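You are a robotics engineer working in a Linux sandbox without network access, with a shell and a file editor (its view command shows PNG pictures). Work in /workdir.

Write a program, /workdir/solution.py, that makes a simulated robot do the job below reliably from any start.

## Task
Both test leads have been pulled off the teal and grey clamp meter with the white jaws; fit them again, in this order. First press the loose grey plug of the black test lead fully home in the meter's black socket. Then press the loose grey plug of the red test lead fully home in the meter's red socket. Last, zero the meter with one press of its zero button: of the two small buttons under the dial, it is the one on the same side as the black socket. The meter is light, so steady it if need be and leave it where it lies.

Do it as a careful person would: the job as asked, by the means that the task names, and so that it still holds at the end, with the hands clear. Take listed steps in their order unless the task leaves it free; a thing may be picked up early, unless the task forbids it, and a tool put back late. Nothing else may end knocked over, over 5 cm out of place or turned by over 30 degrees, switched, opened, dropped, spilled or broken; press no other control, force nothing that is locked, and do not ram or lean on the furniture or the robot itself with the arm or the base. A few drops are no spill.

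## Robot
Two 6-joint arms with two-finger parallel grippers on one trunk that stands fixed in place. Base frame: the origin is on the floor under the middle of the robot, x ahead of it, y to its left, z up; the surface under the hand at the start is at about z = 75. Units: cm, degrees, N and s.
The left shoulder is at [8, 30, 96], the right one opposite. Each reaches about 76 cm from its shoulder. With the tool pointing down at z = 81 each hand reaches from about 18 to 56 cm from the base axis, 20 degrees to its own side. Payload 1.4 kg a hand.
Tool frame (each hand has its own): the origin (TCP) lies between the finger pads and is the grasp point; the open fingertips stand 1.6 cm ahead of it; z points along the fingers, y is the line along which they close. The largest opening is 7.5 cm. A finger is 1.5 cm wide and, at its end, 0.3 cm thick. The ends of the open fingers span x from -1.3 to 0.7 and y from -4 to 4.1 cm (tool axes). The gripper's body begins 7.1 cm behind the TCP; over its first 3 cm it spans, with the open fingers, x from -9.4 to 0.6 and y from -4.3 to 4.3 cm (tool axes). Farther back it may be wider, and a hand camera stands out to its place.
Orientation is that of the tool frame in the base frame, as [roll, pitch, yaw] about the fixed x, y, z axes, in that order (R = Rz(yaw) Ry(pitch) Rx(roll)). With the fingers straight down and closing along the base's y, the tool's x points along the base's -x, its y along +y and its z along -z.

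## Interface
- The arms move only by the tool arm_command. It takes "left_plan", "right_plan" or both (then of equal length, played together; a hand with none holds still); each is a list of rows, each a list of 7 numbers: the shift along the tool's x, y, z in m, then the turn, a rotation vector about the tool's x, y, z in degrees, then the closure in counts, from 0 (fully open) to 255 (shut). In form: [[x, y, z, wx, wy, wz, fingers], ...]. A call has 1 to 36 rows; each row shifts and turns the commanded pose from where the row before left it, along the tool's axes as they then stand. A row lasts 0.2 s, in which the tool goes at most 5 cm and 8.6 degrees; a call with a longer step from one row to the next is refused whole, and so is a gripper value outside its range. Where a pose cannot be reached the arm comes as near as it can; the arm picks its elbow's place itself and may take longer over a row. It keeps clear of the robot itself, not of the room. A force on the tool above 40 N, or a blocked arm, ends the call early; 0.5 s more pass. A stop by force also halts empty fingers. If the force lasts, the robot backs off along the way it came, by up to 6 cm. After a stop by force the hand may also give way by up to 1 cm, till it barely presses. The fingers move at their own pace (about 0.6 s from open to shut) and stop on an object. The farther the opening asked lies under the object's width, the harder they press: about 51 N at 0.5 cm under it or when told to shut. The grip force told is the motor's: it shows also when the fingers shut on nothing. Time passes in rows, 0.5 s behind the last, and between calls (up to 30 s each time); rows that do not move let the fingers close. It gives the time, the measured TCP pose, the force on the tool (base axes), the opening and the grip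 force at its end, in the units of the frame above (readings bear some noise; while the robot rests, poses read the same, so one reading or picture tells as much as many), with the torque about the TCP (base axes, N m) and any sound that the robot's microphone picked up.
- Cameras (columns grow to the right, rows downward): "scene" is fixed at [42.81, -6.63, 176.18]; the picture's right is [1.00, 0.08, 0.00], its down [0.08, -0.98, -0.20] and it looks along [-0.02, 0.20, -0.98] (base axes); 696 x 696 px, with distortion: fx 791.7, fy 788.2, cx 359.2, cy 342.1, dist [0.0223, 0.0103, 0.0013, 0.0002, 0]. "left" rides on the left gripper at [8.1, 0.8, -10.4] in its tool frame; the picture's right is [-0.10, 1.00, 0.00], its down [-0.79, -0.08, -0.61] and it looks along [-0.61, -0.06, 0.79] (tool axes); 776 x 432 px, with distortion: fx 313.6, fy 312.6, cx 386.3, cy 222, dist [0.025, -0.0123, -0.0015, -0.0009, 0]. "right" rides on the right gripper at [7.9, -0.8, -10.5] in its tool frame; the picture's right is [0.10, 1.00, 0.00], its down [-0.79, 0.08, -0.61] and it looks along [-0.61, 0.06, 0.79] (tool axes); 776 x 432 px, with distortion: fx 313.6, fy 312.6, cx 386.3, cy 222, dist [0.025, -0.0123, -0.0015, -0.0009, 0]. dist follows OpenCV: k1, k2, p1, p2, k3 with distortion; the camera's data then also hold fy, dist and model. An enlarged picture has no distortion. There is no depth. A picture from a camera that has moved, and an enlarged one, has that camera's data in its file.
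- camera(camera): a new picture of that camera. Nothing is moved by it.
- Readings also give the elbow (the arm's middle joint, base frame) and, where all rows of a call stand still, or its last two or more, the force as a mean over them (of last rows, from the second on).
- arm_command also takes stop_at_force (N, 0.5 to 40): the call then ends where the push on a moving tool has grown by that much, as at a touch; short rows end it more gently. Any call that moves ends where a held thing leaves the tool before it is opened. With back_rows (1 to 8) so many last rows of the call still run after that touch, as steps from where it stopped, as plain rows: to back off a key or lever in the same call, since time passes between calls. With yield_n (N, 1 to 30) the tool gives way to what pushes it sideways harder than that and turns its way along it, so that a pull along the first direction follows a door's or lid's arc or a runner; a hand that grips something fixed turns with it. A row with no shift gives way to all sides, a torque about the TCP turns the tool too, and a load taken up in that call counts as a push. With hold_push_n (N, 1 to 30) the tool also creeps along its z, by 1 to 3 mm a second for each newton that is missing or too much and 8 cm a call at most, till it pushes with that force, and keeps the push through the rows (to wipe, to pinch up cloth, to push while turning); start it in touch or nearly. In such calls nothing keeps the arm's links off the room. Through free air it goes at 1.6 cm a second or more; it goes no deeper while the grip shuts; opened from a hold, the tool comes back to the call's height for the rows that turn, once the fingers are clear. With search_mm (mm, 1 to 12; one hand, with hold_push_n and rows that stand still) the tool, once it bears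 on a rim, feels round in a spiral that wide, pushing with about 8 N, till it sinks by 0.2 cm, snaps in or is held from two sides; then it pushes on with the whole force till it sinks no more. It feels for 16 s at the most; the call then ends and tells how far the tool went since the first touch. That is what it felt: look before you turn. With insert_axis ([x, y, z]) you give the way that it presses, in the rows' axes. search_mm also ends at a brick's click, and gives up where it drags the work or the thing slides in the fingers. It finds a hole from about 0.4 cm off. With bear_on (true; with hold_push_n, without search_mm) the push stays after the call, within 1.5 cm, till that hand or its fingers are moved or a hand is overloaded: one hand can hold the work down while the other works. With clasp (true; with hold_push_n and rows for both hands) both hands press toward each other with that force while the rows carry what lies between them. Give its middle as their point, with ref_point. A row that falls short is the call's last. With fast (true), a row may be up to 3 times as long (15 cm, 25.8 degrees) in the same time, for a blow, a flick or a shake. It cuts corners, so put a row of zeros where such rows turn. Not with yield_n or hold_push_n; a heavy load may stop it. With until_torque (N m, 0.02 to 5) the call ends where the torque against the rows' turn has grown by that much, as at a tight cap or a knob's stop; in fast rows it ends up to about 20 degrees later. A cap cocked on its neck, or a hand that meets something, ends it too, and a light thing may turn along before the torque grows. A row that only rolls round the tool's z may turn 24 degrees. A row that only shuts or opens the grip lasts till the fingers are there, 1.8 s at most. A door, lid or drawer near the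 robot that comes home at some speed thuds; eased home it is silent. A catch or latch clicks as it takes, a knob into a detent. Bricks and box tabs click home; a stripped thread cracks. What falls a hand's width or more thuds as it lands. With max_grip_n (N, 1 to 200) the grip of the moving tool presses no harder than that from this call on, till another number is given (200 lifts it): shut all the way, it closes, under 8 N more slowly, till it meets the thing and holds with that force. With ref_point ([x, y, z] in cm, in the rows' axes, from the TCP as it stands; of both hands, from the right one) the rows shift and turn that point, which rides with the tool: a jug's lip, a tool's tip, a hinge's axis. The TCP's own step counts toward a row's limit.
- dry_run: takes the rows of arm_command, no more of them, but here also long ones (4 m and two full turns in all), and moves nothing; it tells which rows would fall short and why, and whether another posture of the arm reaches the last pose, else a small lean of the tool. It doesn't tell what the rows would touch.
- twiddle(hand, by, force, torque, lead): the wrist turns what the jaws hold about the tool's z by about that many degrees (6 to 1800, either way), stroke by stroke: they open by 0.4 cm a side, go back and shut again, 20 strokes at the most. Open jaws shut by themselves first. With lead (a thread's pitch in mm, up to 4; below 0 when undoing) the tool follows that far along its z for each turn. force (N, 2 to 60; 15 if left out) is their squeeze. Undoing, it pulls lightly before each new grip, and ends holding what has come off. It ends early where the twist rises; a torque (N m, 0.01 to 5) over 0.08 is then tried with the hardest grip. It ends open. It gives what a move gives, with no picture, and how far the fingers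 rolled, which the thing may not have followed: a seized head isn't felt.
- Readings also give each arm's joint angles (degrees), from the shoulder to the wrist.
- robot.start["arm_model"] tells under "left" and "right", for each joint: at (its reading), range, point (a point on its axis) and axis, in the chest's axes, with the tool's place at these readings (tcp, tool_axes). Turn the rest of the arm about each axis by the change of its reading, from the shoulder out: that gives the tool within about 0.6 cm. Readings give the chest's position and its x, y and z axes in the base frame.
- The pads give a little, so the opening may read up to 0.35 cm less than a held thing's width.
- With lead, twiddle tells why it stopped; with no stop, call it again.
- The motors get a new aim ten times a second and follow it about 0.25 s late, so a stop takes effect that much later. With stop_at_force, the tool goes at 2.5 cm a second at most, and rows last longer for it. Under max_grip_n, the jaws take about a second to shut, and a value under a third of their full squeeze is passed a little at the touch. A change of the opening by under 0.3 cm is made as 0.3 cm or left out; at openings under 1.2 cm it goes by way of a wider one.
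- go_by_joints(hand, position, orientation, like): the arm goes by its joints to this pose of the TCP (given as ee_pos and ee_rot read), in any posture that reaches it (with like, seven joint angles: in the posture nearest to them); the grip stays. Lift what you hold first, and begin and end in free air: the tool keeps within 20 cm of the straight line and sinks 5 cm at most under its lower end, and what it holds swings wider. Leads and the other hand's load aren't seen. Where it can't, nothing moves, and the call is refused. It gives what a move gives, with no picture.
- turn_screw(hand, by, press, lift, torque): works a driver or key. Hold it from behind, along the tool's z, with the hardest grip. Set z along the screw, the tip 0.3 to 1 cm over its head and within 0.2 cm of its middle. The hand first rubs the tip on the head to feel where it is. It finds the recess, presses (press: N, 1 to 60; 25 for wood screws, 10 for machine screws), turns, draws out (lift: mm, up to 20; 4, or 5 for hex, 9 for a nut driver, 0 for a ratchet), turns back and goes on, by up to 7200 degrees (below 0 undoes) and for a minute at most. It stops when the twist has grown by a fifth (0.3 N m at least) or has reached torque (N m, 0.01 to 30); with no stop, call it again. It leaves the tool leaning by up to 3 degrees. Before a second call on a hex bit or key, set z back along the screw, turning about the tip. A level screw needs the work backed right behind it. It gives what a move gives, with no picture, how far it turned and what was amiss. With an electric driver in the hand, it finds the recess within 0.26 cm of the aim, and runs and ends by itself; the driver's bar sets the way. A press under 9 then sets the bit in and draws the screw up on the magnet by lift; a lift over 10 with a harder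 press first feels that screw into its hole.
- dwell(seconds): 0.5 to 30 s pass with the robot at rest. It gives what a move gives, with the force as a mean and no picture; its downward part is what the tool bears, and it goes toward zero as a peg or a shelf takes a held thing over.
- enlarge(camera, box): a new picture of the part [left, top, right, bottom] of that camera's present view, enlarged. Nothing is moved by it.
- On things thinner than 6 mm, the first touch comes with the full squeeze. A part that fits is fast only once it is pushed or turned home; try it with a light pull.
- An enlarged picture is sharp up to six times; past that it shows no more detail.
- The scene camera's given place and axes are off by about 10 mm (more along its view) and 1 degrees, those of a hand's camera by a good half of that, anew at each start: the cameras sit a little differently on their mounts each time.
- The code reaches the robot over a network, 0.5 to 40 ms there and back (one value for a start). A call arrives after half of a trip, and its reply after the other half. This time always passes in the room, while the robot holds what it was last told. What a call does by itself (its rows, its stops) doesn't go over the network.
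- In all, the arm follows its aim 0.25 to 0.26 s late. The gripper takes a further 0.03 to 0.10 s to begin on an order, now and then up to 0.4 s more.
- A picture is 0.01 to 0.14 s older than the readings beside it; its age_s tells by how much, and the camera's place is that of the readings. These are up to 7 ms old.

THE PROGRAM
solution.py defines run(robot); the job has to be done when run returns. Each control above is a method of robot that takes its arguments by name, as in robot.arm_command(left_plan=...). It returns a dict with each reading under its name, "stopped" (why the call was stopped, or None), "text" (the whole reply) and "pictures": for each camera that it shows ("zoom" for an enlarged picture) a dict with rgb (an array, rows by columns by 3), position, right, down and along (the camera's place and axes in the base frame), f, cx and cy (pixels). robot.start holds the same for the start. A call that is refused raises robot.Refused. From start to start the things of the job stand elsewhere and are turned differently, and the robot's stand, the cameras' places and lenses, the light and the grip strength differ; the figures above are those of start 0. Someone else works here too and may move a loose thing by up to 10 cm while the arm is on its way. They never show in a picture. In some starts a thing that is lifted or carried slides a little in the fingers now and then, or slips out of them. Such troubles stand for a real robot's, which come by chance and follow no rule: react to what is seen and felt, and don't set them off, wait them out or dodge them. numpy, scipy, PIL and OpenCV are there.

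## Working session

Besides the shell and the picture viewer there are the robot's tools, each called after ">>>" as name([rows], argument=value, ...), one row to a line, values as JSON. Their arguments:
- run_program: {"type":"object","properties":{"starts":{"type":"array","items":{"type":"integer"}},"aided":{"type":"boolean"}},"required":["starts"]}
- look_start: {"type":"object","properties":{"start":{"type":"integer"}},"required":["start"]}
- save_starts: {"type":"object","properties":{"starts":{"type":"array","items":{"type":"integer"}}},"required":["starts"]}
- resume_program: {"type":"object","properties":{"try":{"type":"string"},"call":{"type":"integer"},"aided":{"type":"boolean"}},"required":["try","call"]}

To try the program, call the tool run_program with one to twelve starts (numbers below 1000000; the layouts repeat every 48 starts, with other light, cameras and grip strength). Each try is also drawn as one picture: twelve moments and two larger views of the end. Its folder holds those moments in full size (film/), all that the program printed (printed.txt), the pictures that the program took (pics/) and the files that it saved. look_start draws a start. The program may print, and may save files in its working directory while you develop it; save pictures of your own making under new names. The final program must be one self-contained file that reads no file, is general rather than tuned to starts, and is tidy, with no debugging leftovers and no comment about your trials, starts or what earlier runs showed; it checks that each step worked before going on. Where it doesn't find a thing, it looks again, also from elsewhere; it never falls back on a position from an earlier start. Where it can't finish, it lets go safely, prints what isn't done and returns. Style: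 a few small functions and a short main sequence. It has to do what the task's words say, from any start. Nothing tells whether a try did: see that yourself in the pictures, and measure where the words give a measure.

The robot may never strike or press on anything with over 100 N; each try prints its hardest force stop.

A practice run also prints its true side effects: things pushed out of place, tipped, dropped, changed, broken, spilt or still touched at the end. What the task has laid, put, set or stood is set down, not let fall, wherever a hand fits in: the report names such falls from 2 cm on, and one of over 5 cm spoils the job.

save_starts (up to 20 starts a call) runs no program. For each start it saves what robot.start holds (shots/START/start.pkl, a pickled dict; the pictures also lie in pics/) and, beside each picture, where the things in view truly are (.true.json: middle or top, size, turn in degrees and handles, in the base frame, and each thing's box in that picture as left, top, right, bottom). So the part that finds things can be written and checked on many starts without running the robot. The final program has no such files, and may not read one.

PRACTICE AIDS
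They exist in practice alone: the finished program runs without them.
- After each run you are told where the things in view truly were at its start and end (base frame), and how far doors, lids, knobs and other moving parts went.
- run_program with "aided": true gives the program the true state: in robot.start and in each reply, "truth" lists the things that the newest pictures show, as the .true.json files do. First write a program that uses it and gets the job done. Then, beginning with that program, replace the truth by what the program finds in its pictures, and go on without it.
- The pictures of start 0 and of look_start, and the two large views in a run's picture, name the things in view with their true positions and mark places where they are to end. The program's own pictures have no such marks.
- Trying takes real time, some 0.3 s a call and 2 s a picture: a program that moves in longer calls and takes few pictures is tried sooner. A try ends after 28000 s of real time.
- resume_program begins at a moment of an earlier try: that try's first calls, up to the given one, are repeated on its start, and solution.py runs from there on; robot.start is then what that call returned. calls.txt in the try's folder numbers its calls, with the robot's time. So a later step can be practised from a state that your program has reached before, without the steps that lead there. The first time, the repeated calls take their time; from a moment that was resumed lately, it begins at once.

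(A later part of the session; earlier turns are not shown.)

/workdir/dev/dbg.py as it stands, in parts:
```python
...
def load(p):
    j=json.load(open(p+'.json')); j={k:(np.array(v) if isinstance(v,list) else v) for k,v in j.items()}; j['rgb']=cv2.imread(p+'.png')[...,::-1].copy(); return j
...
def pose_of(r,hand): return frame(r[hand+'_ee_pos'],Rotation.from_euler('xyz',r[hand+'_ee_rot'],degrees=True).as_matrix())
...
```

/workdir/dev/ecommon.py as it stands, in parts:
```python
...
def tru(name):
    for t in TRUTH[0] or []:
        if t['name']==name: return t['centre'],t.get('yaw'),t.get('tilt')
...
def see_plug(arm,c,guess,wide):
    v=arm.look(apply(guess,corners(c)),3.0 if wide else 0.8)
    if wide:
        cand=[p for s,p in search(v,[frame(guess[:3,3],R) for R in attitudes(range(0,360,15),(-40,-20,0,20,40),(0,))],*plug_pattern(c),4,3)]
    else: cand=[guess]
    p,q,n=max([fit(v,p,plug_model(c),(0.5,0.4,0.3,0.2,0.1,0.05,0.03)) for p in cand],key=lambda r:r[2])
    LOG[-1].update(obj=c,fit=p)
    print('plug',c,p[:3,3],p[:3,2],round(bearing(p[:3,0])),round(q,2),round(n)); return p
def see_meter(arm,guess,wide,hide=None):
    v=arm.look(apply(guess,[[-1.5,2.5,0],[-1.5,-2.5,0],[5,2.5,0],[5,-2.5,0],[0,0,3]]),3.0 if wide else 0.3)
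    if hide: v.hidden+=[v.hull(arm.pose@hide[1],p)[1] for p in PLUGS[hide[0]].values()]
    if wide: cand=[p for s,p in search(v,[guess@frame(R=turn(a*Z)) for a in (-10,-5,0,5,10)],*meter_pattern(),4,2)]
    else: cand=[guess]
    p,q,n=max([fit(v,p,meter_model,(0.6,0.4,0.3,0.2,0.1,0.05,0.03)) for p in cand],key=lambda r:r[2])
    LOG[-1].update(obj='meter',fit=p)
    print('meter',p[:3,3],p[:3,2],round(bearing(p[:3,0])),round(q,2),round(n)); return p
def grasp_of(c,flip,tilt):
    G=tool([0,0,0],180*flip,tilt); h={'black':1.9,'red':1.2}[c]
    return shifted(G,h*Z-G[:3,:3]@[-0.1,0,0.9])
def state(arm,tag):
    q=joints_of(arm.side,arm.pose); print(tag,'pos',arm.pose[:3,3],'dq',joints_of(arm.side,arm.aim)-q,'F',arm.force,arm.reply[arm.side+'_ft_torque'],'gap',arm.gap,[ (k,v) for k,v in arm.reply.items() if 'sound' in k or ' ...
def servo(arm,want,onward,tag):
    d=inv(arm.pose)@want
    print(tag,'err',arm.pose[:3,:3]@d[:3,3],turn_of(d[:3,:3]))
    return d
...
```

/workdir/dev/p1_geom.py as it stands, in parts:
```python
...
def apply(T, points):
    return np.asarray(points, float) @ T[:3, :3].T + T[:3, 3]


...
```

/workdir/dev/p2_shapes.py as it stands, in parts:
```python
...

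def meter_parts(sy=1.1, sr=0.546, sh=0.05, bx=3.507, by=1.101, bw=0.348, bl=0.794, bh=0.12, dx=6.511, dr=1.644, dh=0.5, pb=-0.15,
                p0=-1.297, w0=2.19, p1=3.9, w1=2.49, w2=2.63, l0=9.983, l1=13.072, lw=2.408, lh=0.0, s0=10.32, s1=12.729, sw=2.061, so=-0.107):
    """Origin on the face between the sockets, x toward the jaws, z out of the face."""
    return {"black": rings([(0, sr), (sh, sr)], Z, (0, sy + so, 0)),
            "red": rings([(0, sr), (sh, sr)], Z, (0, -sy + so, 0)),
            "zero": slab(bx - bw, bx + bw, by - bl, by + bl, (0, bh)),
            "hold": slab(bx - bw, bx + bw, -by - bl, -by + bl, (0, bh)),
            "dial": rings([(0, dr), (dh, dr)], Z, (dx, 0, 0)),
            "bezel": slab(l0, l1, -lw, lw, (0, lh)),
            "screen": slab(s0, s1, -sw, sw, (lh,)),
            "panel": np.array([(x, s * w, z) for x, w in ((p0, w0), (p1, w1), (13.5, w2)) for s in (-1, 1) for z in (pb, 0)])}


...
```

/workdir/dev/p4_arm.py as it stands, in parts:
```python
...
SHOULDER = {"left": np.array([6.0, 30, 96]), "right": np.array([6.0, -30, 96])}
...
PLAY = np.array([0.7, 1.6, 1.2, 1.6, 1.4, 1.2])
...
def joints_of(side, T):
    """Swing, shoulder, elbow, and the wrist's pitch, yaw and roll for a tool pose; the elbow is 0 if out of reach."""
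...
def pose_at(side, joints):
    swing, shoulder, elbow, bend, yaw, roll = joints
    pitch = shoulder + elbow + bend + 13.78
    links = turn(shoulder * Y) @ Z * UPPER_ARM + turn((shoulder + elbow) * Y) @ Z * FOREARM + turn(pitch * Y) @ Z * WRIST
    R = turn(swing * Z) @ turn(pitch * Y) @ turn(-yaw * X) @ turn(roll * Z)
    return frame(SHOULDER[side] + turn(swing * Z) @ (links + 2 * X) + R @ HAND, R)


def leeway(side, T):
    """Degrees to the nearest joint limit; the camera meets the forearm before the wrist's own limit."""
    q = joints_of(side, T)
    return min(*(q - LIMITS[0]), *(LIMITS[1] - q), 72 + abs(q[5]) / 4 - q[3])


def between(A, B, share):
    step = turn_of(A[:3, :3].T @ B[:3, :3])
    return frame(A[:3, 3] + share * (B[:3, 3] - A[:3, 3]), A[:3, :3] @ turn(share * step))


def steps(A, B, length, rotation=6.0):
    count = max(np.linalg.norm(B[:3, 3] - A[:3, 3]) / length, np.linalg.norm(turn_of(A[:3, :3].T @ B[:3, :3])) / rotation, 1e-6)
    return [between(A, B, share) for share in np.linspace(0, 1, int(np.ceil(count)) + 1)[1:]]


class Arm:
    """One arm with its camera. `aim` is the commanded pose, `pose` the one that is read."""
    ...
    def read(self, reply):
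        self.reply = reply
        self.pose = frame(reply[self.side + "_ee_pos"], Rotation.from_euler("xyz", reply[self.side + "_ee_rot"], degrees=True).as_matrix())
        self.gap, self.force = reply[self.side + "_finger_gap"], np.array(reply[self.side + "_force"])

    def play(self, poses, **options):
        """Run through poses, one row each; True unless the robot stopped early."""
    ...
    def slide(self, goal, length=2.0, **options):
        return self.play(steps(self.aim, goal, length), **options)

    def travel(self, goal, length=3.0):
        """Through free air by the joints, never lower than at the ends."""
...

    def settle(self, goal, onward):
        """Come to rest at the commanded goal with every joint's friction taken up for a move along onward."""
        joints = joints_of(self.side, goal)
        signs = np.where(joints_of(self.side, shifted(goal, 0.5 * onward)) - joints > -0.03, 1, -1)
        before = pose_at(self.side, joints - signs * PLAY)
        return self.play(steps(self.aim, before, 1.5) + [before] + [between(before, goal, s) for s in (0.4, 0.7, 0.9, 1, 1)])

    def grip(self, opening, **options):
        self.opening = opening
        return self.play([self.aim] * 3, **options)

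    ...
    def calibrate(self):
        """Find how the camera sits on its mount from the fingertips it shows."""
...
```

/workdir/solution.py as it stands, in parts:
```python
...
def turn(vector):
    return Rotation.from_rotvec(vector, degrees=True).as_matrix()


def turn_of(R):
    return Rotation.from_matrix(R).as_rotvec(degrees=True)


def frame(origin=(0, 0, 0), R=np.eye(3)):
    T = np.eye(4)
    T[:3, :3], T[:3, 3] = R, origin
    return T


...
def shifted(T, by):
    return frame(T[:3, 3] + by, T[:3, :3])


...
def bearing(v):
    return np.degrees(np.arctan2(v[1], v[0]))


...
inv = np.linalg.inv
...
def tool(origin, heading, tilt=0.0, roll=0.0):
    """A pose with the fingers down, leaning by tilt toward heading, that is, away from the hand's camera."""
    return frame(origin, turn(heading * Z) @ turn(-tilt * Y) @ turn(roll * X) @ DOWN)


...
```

```bash
cd /workdir && python3 - <<'E'
s=open('dev/p2_shapes.py').read()
a=s.index('def meter_parts'); b=s.index('    """Origin on the face')
s=s[:a]+'''def meter_parts(sy=1.1, sr=0.54, sh=0.08, bx=3.5, by=1.1, bw=0.35, bl=0.795, bh=0.146, dx=6.5, dr=1.627, dh=0.55, pb=-0.155,
                p0=-1.26, w0=2.16, p1=4.09, w1=2.487, w2=2.62, l0=9.96, l1=13.05, lw=2.4, lh=0.05, s0=10.3, s1=12.705, sw=2.056, so=-0.11):
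'''+s[b:]
open('dev/p2_shapes.py','w').write(s)
s=open('dev/p4_arm.py').read()
a=s.index('    def settle'); b=s.index('    def grip')
s=s[:a]+'''    def senses(self, goal, onward):
        """The way each joint turns when the tool moves on from goal."""
        return np.where(joints_of(self.side, shifted(goal, 0.5 * onward)) - joints_of(self.side, goal) > -0.03, 1, -1)

    def settle(self, goal, senses):
        """Come to rest at the commanded goal with every joint's friction taken up in the given sense."""
        before = pose_at(self.side, joints_of(self.side, goal) - senses * PLAY)
        return self.play(steps(self.aim, before, 1.5) + [before] + [between(before, goal, s) for s in (0.4, 0.7, 0.9, 1, 1)])

'''+s[b:]
open('dev/p4_arm.py','w').write(s)
E
cat > dev/e5.py <<'E'
def main(robot):
    tr={t['name']:t for t in robot.start['truth']}
    c='black'; arm=Arm(robot,'left'); arm.grip(3.0); arm.calibrate()
    print(list(arm.reply.keys())); print(arm.reply['text'])
    t=tr['black meter plug']; yaw=t['yaw']+24
    P=frame(np.array(t['centre'])-turn(t['yaw']*Z)@[1.27,.52,1.45],turn(yaw*Z))
    m=tr['clamp meter']; M=frame(tr['meter zero button']['centre'],turn((m['yaw']+90)*Z))@frame([-3.5,-1.1,-0.1])
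    TILT=25
    flip=max((0,1),key=lambda f:leeway('left',P@grasp_of(c,f,TILT))); g=grasp_of(c,flip,TILT); print('flip',flip)
    arm.travel(shifted(P@g,6*Z)); P=see_plug(arm,c,P,True); sn=arm.senses(P@g,-Z)
    arm.settle(shifted(P@g,2.5*Z),sn)
    for i in range(2):
        P=see_plug(arm,c,P,False); d=servo(arm,P@frame(2.5*Z)@g,-Z,'pick')
        if i<1: arm.settle(arm.aim@d,sn)
    arm.slide(shifted(arm.aim,-2.5*Z),0.6)
    arm.grip(0); H=inv(arm.pose)@P
    arm.slide(shifted(arm.aim,9*Z))
    head=bearing(M[:3,3]-SHOULDER['left'])
    S=frame([0,0.99,0],turn((head-bearing(M[:3,0])+180*flip)*Z))
    H=inv(arm.pose)@see_plug(arm,c,arm.pose@H,False); print('held',(g@H)[:3,3],turn_of((g@H)[:3,:3]))
    arm.travel(shifted(M@S@inv(H),6*Z)); 
    H=inv(arm.pose)@see_plug(arm,c,arm.pose@H,False); print('held',(g@H)[:3,3],turn_of((g@H)[:3,:3]))
    M=see_meter(arm,M,True,(c,H)); sn=arm.senses(M@S@inv(H),-Z)
    arm.settle(M@S@frame(1.5*Z)@inv(H),sn)
    for i,h in enumerate((1.5,0.7,0.7,0.7)):
        M=see_meter(arm,M,False,(c,H)); d=servo(arm,M@S@frame(h*Z)@inv(H),-Z,'ins'); print(tru('black meter plug'))
        if i<3: arm.settle(arm.aim@d,sn)
    print('STATE',dict(aim=arm.aim.round(4).tolist(),H=H.round(4).tolist(),M=M.round(4).tolist(),S=S.round(4).tolist(),mount=arm.mount.round(4).tolist(),camera=arm.camera.round(4).tolist(),cast=arm.cast.round(3).tolist(),lens=arm.lens))
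    for i in range(12):
        good=arm.slide(shifted(arm.aim,-(0.5 if i<2 else 0.8)*Z),0.2); state(arm,'push%d'%i); print('    ',[l for l in arm.reply['text'].split('\n') if not l.startswith(('left','right','chest','time'))])
        M=see_meter(arm,M,False,(c,H)); Q=inv(M@S)@arm.pose@H; print('   rel',Q[:3,3],turn_of(Q[:3,:3]),tru('black meter plug'),tru('clamp meter'))
        if not good or abs(arm.force[2])>31: break
    H=inv(arm.pose)@see_plug(arm,c,arm.pose@H,False); print('held',(g@H)[:3,3],turn_of((g@H)[:3,:3]))
    arm.slide(shifted(arm.pose,0*Z),0.4); state(arm,'relax')
    arm.grip(2.5); arm.slide(shifted(arm.aim,5*Z),1)
    P=see_plug(arm,c,M@S,False); M=see_meter(arm,M,False); Q=inv(M@S)@P; print('   rel',Q[:3,3],turn_of(Q[:3,:3]),tru('black meter plug'),tru('clamp meter'))
E
cat dev/p[1-4]_*.py dev/ecommon.py dev/e5.py > solution.py; python3 -c "import ast;ast.parse(open('solution.py').read())"
```

```text
(no output)
```

>>> run_program(starts=[4], aided=true)

```text
start 4: the program ran to its end; ended at 60 s after 53 calls; force stops 0; side effects: meter was pushed out of place; picture: runs/008_start4/film.png
truly, at the start (base frame, cm): black meter plug middle [34.4, 10.6, 76.4], turned -157.0 degrees; clamp meter middle [57.5, 0.9, 76.5], turned -96.0 degrees; red meter plug middle [31.0, -2.1, 75.6], turned 41.0 degrees; meter zero button middle [51.2, 2.6, 78.1], slid to -0.0 (shut 0.0, open 0.1); needle post six middle [39.5, -35.5, 78.7], turned to 0.0 degrees (shut 0.0, open 25.0); needle post seven middle [38.1, -35.4, 78.7], turned to 0.0 degrees (shut 0.0, open 25.0); probe needle four middle [42.2, -35.4, 78.9], slid to 0.0 (shut 0.0, open 1.2); needle point three middle [44.6, -33.0, 78.8], turned to 0.2 degrees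 (shut 0.0, open -6.0); needle post five middle [40.9, -35.5, 78.7], turned to 0.0 degrees (shut 0.0, open 25.0); circuit board middle [43.6, -26.6, 78.6], turned 177.0 degrees; needle post four middle [42.4, -35.7, 78.7], turned to 0.0 degrees (shut 0.0, open 25.0); probe station middle [42.8, -30.5, 76.4], turned 176.0 degrees; board holder middle [43.6, -26.6, 77.9], turned 177.0 degrees; needle point two middle [45.9, -33.2, 78.8], turned to 0.2 degrees (shut 0.0, open -6.0); needle post three middle [43.9, -35.8, 78.7], turned to 0.0 degrees (shut 0.0, open 25.0); needle point one middle [46.9, -33.2, 78.8], turned to 0.2 degrees (shut 0.0, open -6.0)
truly, at the end (base frame, cm): black meter plug middle [51.3, 0.8, 79.7], turned 121.0 degrees; clamp meter middle [62.2, -2.0, 76.5], turned -96.0 degrees; red meter plug middle [30.9, -2.0, 75.6], turned 45.0 degrees; meter zero button middle [55.8, -0.3, 78.1], slid to -0.0 (shut 0.0, open 0.1); meter hold button middle [55.6, -2.5, 78.1], slid to -0.0 (shut 0.0, open 0.1); meter dial middle [58.7, -1.7, 78.5], turned to 35.0 degrees (shut 0.0, open 105.0); needle post six middle [39.5, -35.5, 78.7], turned to 0.0 degrees (shut 0.0, open 25.0); needle post seven middle [38.1, -35.4, 78.7], turned to 0.0 degrees (shut 0.0, open 25.0); probe needle four middle [42.2, -35.4, 78.9], slid to 0.0 (shut 0.0, open 1.2); needle point three middle [44.6, -33.0, 78.8], turned to 0.2 degrees (shut 0.0, open -6.0); needle post five middle [40.9, -35.5, 78.7], turned to 0.0 degrees (shut 0.0, open 25.0); circuit board middle [43.6, -26.6, 78.6], turned 177.0 degrees; needle post four middle [42.4, -35.7, 78.7], turned to 0.0 degrees (shut 0.0, open 25.0); probe station middle [42.8, -30.5, 76.4], turned 176.0 degrees; board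 holder middle [43.6, -26.6, 77.9], turned 177.0 degrees; needle point two middle [45.9, -33.2, 78.8], turned to 0.2 degrees (shut 0.0, open -6.0)
truly, parts that move: meter zero button slides from 0 (shut) to 1 (open) mm: -0 at the start, -0 to -0 on the way, -0 at the end; needle post six turns from 0 (shut) to 25 (open) degrees: 0 at the start, 0 to 0 on the way, 0 at the end; needle post seven turns from 0 (shut) to 25 (open) degrees: 0 at the start, 0 to 0 on the way, 0 at the end; probe needle four slides from 0 (shut) to 12 (open) mm: 0 at the start, 0 to 0 on the way, 0 at the end; needle point three turns from 0 (shut) to -6 (open) degrees: 0.2 at the start, 0.2 to 0.2 on the way, 0.2 at the end; needle post five turns from 0 (shut) to 25 (open) degrees: 0 at the start, 0 to 0 on the way, 0 at the end; needle post four turns from 0 (shut) to 25 (open) degrees: 0 at the start, 0 to 0 on the way, 0 at the end; needle point two turns from 0 (shut) to -6 (open) degrees: 0.2 at the start, 0.2 to 0.2 on the way, 0.2 at the end
1  0.39] F [-4.4  1.8 14.9] [0.16, 0.11, 0.07] gap 0.99 [('heard', 'snap')]
     ['heard: snap']
meter [48.58  1.96 77.44] [ 0.02 -0.04  1.  ] -7 0.93 172
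   rel [ 0.03 -0.02  0.21] [-0.03  1.73 -0.53] ([47.4, 3.2, 79.7], 121.0, 0) ([58.3, 0.4, 76.5], -95.0, 0)
push6 pos [48.12  3.34 80.4 ] dq [ 0.17  4.96  2.52 -5.15  0.42  0.38] F [-6.8  3.5 17.4] [0.07, -0.02, 0.06] gap 0.99 []
     []
meter [48.62  1.94 77.39] [ 0.02 -0.04  1.  ] -7 0.93 180
   rel [ 0.05 -0.03  0.23] [-0.04  1.64 -0.67] ([47.4, 3.2, 79.7], 121.0, 0) ([58.3, 0.4, 76.5], -95.0, 0)
push7 pos [48.16  3.32 80.38] dq [ 0.19  5.9   2.73 -6.19  0.32  0.41] F [-6.3  4.2 21.6] [0.08, -0.03, 0.02] gap 0.99 []
     []
meter [48.62  1.93 77.41] [ 0.02 -0.04  1.  ] -7 0.91 174
   rel [ 0.   -0.05  0.18] [-0.08  1.95 -0.54] ([47.4, 3.2, 79.7], 121.0, 0) ([58.3, 0.4, 76.5], -95.0, 0)
push8 pos [49.79  2.25 80.17] dq [ 0.23  5.94  2.88 -1.96  0.31  0.47] F [-5.9  2.7 18.8] [0.08, 0.0, 0.05] gap 0.99 []
     []
meter [48.91  1.59 77.92] [ 0.01 -0.13  0.99] -7 0.36 68
   rel [-1.77 -0.17 -0.43] [ 4.21  8.6  -0.5 ] ([49.2, 2.1, 79.7], 121.0, 0) ([60.1, -0.7, 76.5], -96.0, 0)
push9 pos [49.82  2.23 80.14] dq [ 0.23  6.94  2.95 -2.92  0.32  0.47] F [-11.2   5.3  22.5] [0.0, -0.05, 0.06] gap 0.99 []
     []
meter [50.39  0.84 77.23] [ 0.02 -0.05  1.  ] -7 0.84 193
   rel [-0.12  0.    0.19] [-0.15  6.7  -0.25] ([49.2, 2.1, 79.7], 121.0, 0) ([60.1, -0.7, 76.5], -96.0, 0)
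push10 pos [51.15  1.44 79.97] dq [ 0.18  6.91  3.41 -0.04  0.37  0.43] F [-9.   4.7 22.8] [-0.03, -0.1, 0.04] gap 0.99 []
     []
meter [51.78 -0.   77.11] [ 0.02 -0.05  1.  ] -7 0.78 180
   rel [-0.19 -0.01  0.2 ] [-0.24 10.07 -0.14] ([50.5, 1.2, 79.7], 121.0, 0) ([61.4, -1.6, 76.5], -96.0, 0)
push11 pos [51.17  1.42 79.94] dq [ 0.15  7.9   3.52 -1.14  0.48  0.41] F [-10.5   6.4  25.1] [-0.01, -0.08, 0.02] gap 0.99 []
     []
meter [51.79 -0.01 77.09] [ 0.02 -0.05  1.  ] -7 0.8 195
   rel [-0.21  0.    0.2 ] [-0.17 10.08 -0.13] ([50.5, 1.2, 79.7], 121.0, 0) ([61.4, -1.6, 76.5], -96.0, 0)
plug black [52.36  0.97 77.21] [-0.07 -0.12  0.99] 111 0.34 33
held [-0.43 -0.32 -0.18] [ -4.32  -9.09 -31.3 ]
relax pos [51.95  0.83 80.29] dq [ 0.06 -0.16  0.23  2.23  0.1   0.02] F [-1.4  1.7 -2. ] [-0.11, -0.34, -0.01] gap 0.99 []
plug black [51.5   1.81 77.81] [-0.02 -0.16  0.99] 142 0.2 22
meter [49.37  1.63 79.78] [ 0.06 -0.26  0.96] -10 0.21 56
   rel [-2.42 -0.3  -1.81] [1.55 7.59 1.4 ] ([51.3, 0.8, 79.7], 121.0, 0) ([62.2, -2.0, 76.5], -96.0, 0)
```

```bash
cd /workdir && head -75 runs/008_start4/printed.txt | cut -c1-700; cat runs/008_start4/calls.txt | cut -c1-90 | sed -n 20,36p
```

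```text
mount left [ 0.67  0.14 -1.09] 0.9810427
['stopped', 'text', 'time_s', 'left_ee_pos', 'left_ee_rot', 'left_force', 'left_mean force', 'left_ft_torque', 'left_finger_gap', 'left_grasp_force', 'left_joint angles', 'left_elbow', 'right_ee_pos', 'right_ee_rot', 'right_force', 'right_mean force', 'right_ft_torque', 'right_finger_gap', 'right_grasp_force', 'right_joint angles', 'right_elbow', "left joints allow a turn about the tool's z of", 'chest position', 'chest axes', 'truth', 'pictures']
time_s: 1.6
left_ee_pos: [39.59, 30.12, 88.68]
left_ee_rot: [-179.6, -0.1, -179.9]
left_force: [-0.1, 0.4, 0.4]
left_mean force: [-0.2, 0.24, -0.13]
left_ft_torque: [0.03, 0.03, -0.03]
left_finger_gap: 3.02
left_grasp_force: 0.1
left_joint angles: [-0.3, 26.6, 0.0, 93.1, 60.5, 89.6, -0.3]
left_elbow: [19.79, 30.1, 119.59]
right_ee_pos: [39.64, -29.95, 88.43]
right_ee_rot: [-179.7, -0.1, -179.5]
right_force: [0.2, -0.1, 0.3]
right_mean force: [-0.3, 0.14, -0.07]
right_ft_torque: [0.03, 0.03, -0.01]
right_finger_gap: 7.51
right_grasp_force: 0.0
right_joint angles: [0.3, 26.8, 0.0, 93.4, 60.0, 90.3, -0.2]
right_elbow: [19.91, -29.9, 119.6]
left joints allow a turn about the tool's z of: [120.0, -120.0]
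chest position: [-0.01, -0.02, 95.99]
chest axes: [[1.0, 0.0, 0.0], [0.0, 1.0, 0.0], [0.0, 0.0, 1.0]]
flip 1
plug black [35.08 12.33 74.9 ] [-0.02 -0.06  1.  ] -134 0.97 111
plug black [35.23 12.21 74.91] [-0.03 -0.07  1.  ] -134 0.99 118
pick err [-0.04  0.04 -0.21] [-0.56 -1.    0.1 ]
plug black [35.27 12.3  74.91] [-0.03 -0.07  1.  ] -134 0.98 115
pick err [ 0.03  0.21 -0.16] [-0.29 -0.27  0.08]
plug black [34.95 12.67 82.78] [-0.01 -0.1   0.99] -132 0.77 41
held [-0.29 -0.03 -0.08] [-0.81  0.85  2.05]
plug black [47.25  2.97 84.09] [ 0.01 -0.    1.  ] 147 0.89 45
held [-0.31 -0.06 -0.05] [-0.77  0.87  2.36]
meter [47.69  2.68 77.62] [ 0.02 -0.04  1.  ] -8 0.84 367
meter [47.75  2.58 77.64] [ 0.02 -0.04  1.  ] -8 0.89 224
ins err [ 0.1   0.11 -0.59] [-0.66  0.5  -0.02]
([46.5, 3.6, 81.6], 121.0, 1)
meter [47.69  2.49 77.66] [ 0.02 -0.04  1.  ] -8 0.89 208
ins err [-0.16  0.07 -0.85] [0.17 0.04 0.17]
([46.8, 3.6, 81.0], 122.0, 0)
meter [47.77  2.5  77.63] [ 0.02 -0.04  1.  ] -8 0.92 181
ins err [ 0.21 -0.05  0.06] [-0.15  0.17 -0.04]
([46.4, 3.7, 80.1], 121.0, 1)
meter [47.78  2.51 77.68] [ 0.02 -0.04  1.  ] -8 0.91 184
ins err [0.   0.06 0.02] [-0.09 -0.29  0.08]
([46.6, 3.6, 80.1], 121.0, 1)
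STATE {'aim': [[-0.7316, 0.6168, 0.2904, 47.4633], [0.5786, 0.787, -0.2141, 4.101], [-0.3606, 0.0114, -0.9327, 80.5368], [0.0, 0.0, 0.0, 1.0]], 'H': [[0.9119, -0.0319, -0.4091, 0.4446], [-0.0411, -0.9991, -0.0138, 0.0603], [-0.4082, 0.0294, -0.9124, 2.8], [0.0, 0.0, 0.0, 1.0]], 'M': [[0.9907, 0.1342, 0.0217, 47.7803], [-0.1333, 0.9903, -0.0391, 2.5122], [-0.0267, 0.0359, 0.999, 77.677], [0.0, 0.0, 0.0, 1.0]], 'S': [[-0.8824, -0.4704, 0.0, 0.0], [0.4704, -0.8824, 0.0, 0.99], [0.0, 0.0, 1.0, 0.0], [0.0, 0.0, 0.0, 1.0]], 'mount': [[1.0, 0.0002, 0.0001, 0.671], [-0.0002, 1.0, 0.0024, 0.1421], [-0.0001, -0.0024, 1.0, -1.0888], [0.0, 0.0, 0.0, 1.0]], 'camera': [[-0.0965, -0.7869, -0.6094, 7.8783],
push0 pos [47.48  3.72 80.78] dq [ 0.19  0.64  0.56 -0.68  0.4   0.43] F [-1.3  0.3  2.3] [0.03, 0.05, 0.03] gap 0.99 []
     []
meter [47.91  2.35 77.62] [ 0.02 -0.04  1.  ] -7 0.94 175
   rel [ 0.06 -0.04  0.36] [ 0.03 -0.15 -0.41] ([46.7, 3.6, 79.8], 121.0, 1) ([57.6, 0.8, 76.5], -96.0, 0)
push1 pos [47.48  3.71 80.75] dq [ 0.2   1.16  0.75 -1.29  0.4   0.44] F [-0.3 -0.9  5.4] [0.05, -0.05, 0.03] gap 0.99 []
     []
meter [47.9   2.35 77.62] [ 0.02 -0.04  1.  ] -7 0.91 171
   rel [ 0.05 -0.04  0.33] [ 0.05 -0.01 -0.41] ([46.7, 3.5, 79.8], 121.0, 1) ([57.6, 0.8, 76.5], -96.0, 0)
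push2 pos [47.49  3.7  80.7 ] dq [ 0.2   1.88  1.3  -2.56  0.4   0.44] F [-1.8  0.4  7.4] [0.05, -0.05, 0.03] gap 0.99 []
     []
meter [47.93  2.35 77.59] [ 0.02 -0.04  1.  ] -7 0.92 174
   rel [ 0.05 -0.02  0.3 ] [ 0.04 -0.05 -0.4 ] ([46.7, 3.5, 79.8], 121.0, 1) ([57.6, 0.8, 76.5], -96.0, 0)
push3 pos [47.49  3.68 80.66] dq [ 0.22  2.73  1.61 -3.63  0.41  0.46] F [-3.4  1.6 10.8] [0.04, -0.04, 0.01] gap 0.99 []
     []
meter [47.94  2.34 77.56] [ 0.02 -0.04  1.  ] -7 0.91 174
   rel [ 0.05 -0.01  0.3 ] [ 0.05  0.06 -0.4 ] ([46.8, 3.5, 79.8], 121.0, 1) ([57.6, 0.8, 76.5], -96.0, 0)
push4 pos [47.51  3.67 80.62] dq [ 0.22  3.51  2.08 -4.88  0.41  0.46] F [-3.1  0.8 14.7] [0.05, -0.04, 0.03] gap 0.99 []
     []
meter [47.91  2.34 77.51] [ 0.02 -0.04  1.  ] -7 0.88 169
   rel [ 0.   -0.03  0.3 ] [ 0.07  0.15 -0.44] ([46.8, 3.5, 79.8], 121.0, 1) ([57.6, 0.8, 76.5], -96.0, 0)
push5 pos [48.09  3.35 80.43] dq [ 0.18  4.05  2.3  -4.11  0.41  0.39] F [-4.4  1.8 14.9] [0.16, 0.11, 0.07] gap 0.99 [('heard', 'snap')]
     ['heard: snap']
meter [48.58  1.96 77.44] [ 0.02 -0.04  1.  ] -7 0.93 172
   rel [ 0.03 -0.02  0.21] [-0.03  1.73 -0.53] ([47.4, 3.2, 79.7], 121.0, 0) ([58.3, 0.4, 76.5], -95.0, 0)
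push6 pos [48.12  3.34 80.4 ] dq [ 0.17  4.96  2.52 -5.15  0.42  0.38] F [-6.8  3.5 17.4] [0.07, -0.02, 0.06] gap 0.99 []
     []
meter [48.62  1.94 77.39] [ 0.02 -0.04  1.  ] -7 0.93 180
20 29.9 s arm_command
21 30.0 s enlarge
22 32.3 s arm_command
23 32.3 s enlarge
24 33.6 s arm_command
25 33.6 s enlarge
26 34.9 s arm_command
27 35.0 s enlarge
28 36.4 s arm_command
29 36.5 s enlarge
30 38.0 s arm_command
31 38.0 s enlarge
32 39.6 s arm_command
33 39.6 s enlarge
34 41.2 s arm_command
35 41.2 s enlarge
36 42.7 s arm_command
```

View /workdir/runs/008_start4/film.png

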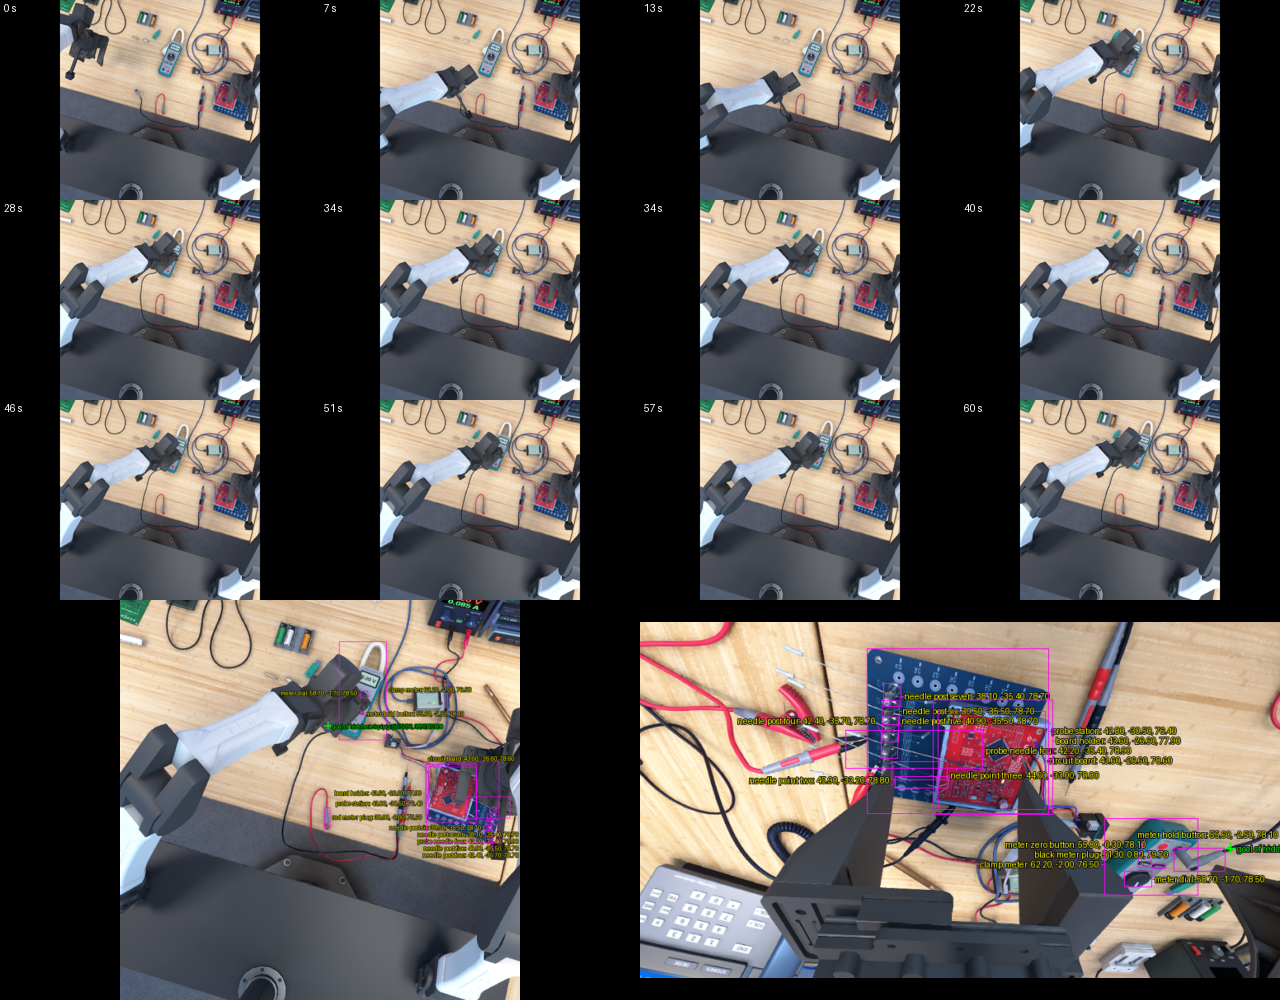

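```bash
cd /workdir && cat > dev/t11.py <<'E'
exec(open('/workdir/dev/dbg.py').read())
def jac(side,q,pt=np.zeros(3)):
    T=pose_at(side,q); J=[]
    for e in np.eye(6):
        T2=pose_at(side,q+0.01*e); J.append(np.r_[(apply(T2,pt)-apply(T,pt))/100,np.radians(turn_of(T2[:3,:3]@T[:3,:3].T))]/np.radians(0.01))
    return np.array(J).T
A=[];B=[]
for run in ('005','006','007','008'):
    for l in pickle.load(open(glob.glob(f'runs/{run}*/log.pkl')[0],'rb')):
        if l['tag']!='move': continue
        s=l['side']; T=pose_of(l['r'],s); q=joints_of(s,T); dq=joints_of(s,l['aim'])-q
        W=np.r_[l['r'][s+'_force'],l['r'][s+'_ft_torque']]; tau=-jac(s,q).T@W
        A.append(dq);B.append(tau)
        if run=='008' and W[2]>4: print(dq,tau,W)
A=np.array(A);B=np.array(B)
for j in range(6):
    c=np.polyfit(A[:,j],B[:,j],1); print(j,c,np.std(B[:,j]-np.polyval(c,A[:,j])),A[:,j].std(), np.degrees(c[0]))
E
python3 dev/t11.py
```

```text
[ 0.2   1.16  0.75 -1.29  0.4   0.44] [0.42 2.59 1.61 0.33 0.09 0.04] [-0.3  -0.9   5.4   0.05 -0.05  0.03]
[ 0.2   1.88  1.3  -2.56  0.4   0.44] [ 0.28  3.24  1.51 -0.04  0.04  0.04] [-1.8   0.4   7.4   0.05 -0.05  0.03]
[ 0.22  2.73  1.61 -3.63  0.41  0.46] [ 0.22  4.53  1.8  -0.35  0.04  0.02] [-3.4   1.6  10.8   0.04 -0.04  0.01]
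[ 0.22  3.51  2.08 -4.88  0.41  0.46] [ 0.45  6.47  3.12 -0.01  0.12  0.06] [-3.1   0.8  14.7   0.05 -0.04  0.03]
[ 0.18  4.05  2.3  -4.11  0.41  0.39] [ 0.34  6.22  2.52 -0.47  0.06  0.09] [-4.4   1.8  14.9   0.16  0.11  0.07]
[ 0.17  4.96  2.52 -5.15  0.42  0.38] [ 0.28  7.12  2.4  -0.87  0.05  0.09] [-6.8   3.5  17.4   0.07 -0.02  0.06]
[ 0.19  5.9   2.73 -6.19  0.32  0.41] [-0.11  9.14  3.64 -0.61 -0.09  0.  ] [-6.3   4.2  21.6   0.08 -0.03  0.02]
[ 0.23  5.94  2.88 -1.96  0.31  0.47] [ 0.4   8.31  3.51 -0.15  0.09  0.07] [-5.9   2.7  18.8   0.08  0.    0.05]
[ 0.23  6.94  2.95 -2.92  0.32  0.47] [ 0.73  9.31  2.75 -1.15  0.23  0.14] [-11.2    5.3   22.5    0.    -0.05   0.06]
[ 0.18  6.91  3.41 -0.04  0.37  0.43] [ 0.41 10.2   3.93 -0.2   0.13  0.08] [-9.    4.7  22.8  -0.03 -0.1   0.04]
[ 0.15  7.9   3.52 -1.14  0.48  0.41] [ 0.09 11.01  3.9  -0.53  0.04  0.04] [-10.5    6.4   25.1   -0.01  -0.08   0.02]
0 [ 0.62 -0.01] 0.25186984804276763 0.15920894988011963 35.788304611010524
1 [ 1.37 -0.25] 0.9665186102047999 1.4678576978440014 78.75386733593189
2 [0.86 0.51] 0.9804755418891311 1.0192169197944445 49.53454854293982
3 [0.02 0.01] 0.7090217474610696 1.2152902061627306 1.0268703187973538
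4 [ 0.14 -0.  ] 0.09980042378568046 0.275478578964347 7.797826488369331
5 [ 0.1  -0.01] 0.06284806704630316 0.2696061646606024 5.618955925483303
```

```bash
cd /workdir && cat > dev/e6.py <<'E'
STIFFNESS=np.array([1.4,1.4,1.4,0.14,0.14,0.1])
def levers(side,joints,tip):
    at=apply(pose_at(side,joints),tip)
    return np.array([apply(pose_at(side,joints+0.1*e),tip)-at for e in np.eye(6)])/100/np.radians(0.1)
def main(robot):
    arm=Arm(robot,'left'); arm.opening=0
    for head,tilt in ((0,32),(70,25)):
        G=tool([44,30,78.5],head,tilt); arm.travel(shifted(G,3*Z)); arm.slide(shifted(G,-3.2*Z),0.5); state(arm,'touch')
        base=arm.aim; q=joints_of('left',arm.pose); tip=np.array([0.69,0,1.45])
        for F in ((0,0,-5),(0,0,-10),(0,0,-16),(0,3,-16),(0,0,-22),(0,0,-4)):
            goal=pose_at('left',q+levers('left',q,tip)@np.array(F)/STIFFNESS)
            arm.play(steps(arm.aim,goal,0.6,2)+[goal]*10); state(arm,str(F)); print('    mean',arm.reply.get('left_mean force'))
        arm.slide(shifted(G,3*Z),1)
E
cat dev/p[1-4]_*.py dev/ecommon.py dev/e6.py > solution.py
```

```text
(no output)
```

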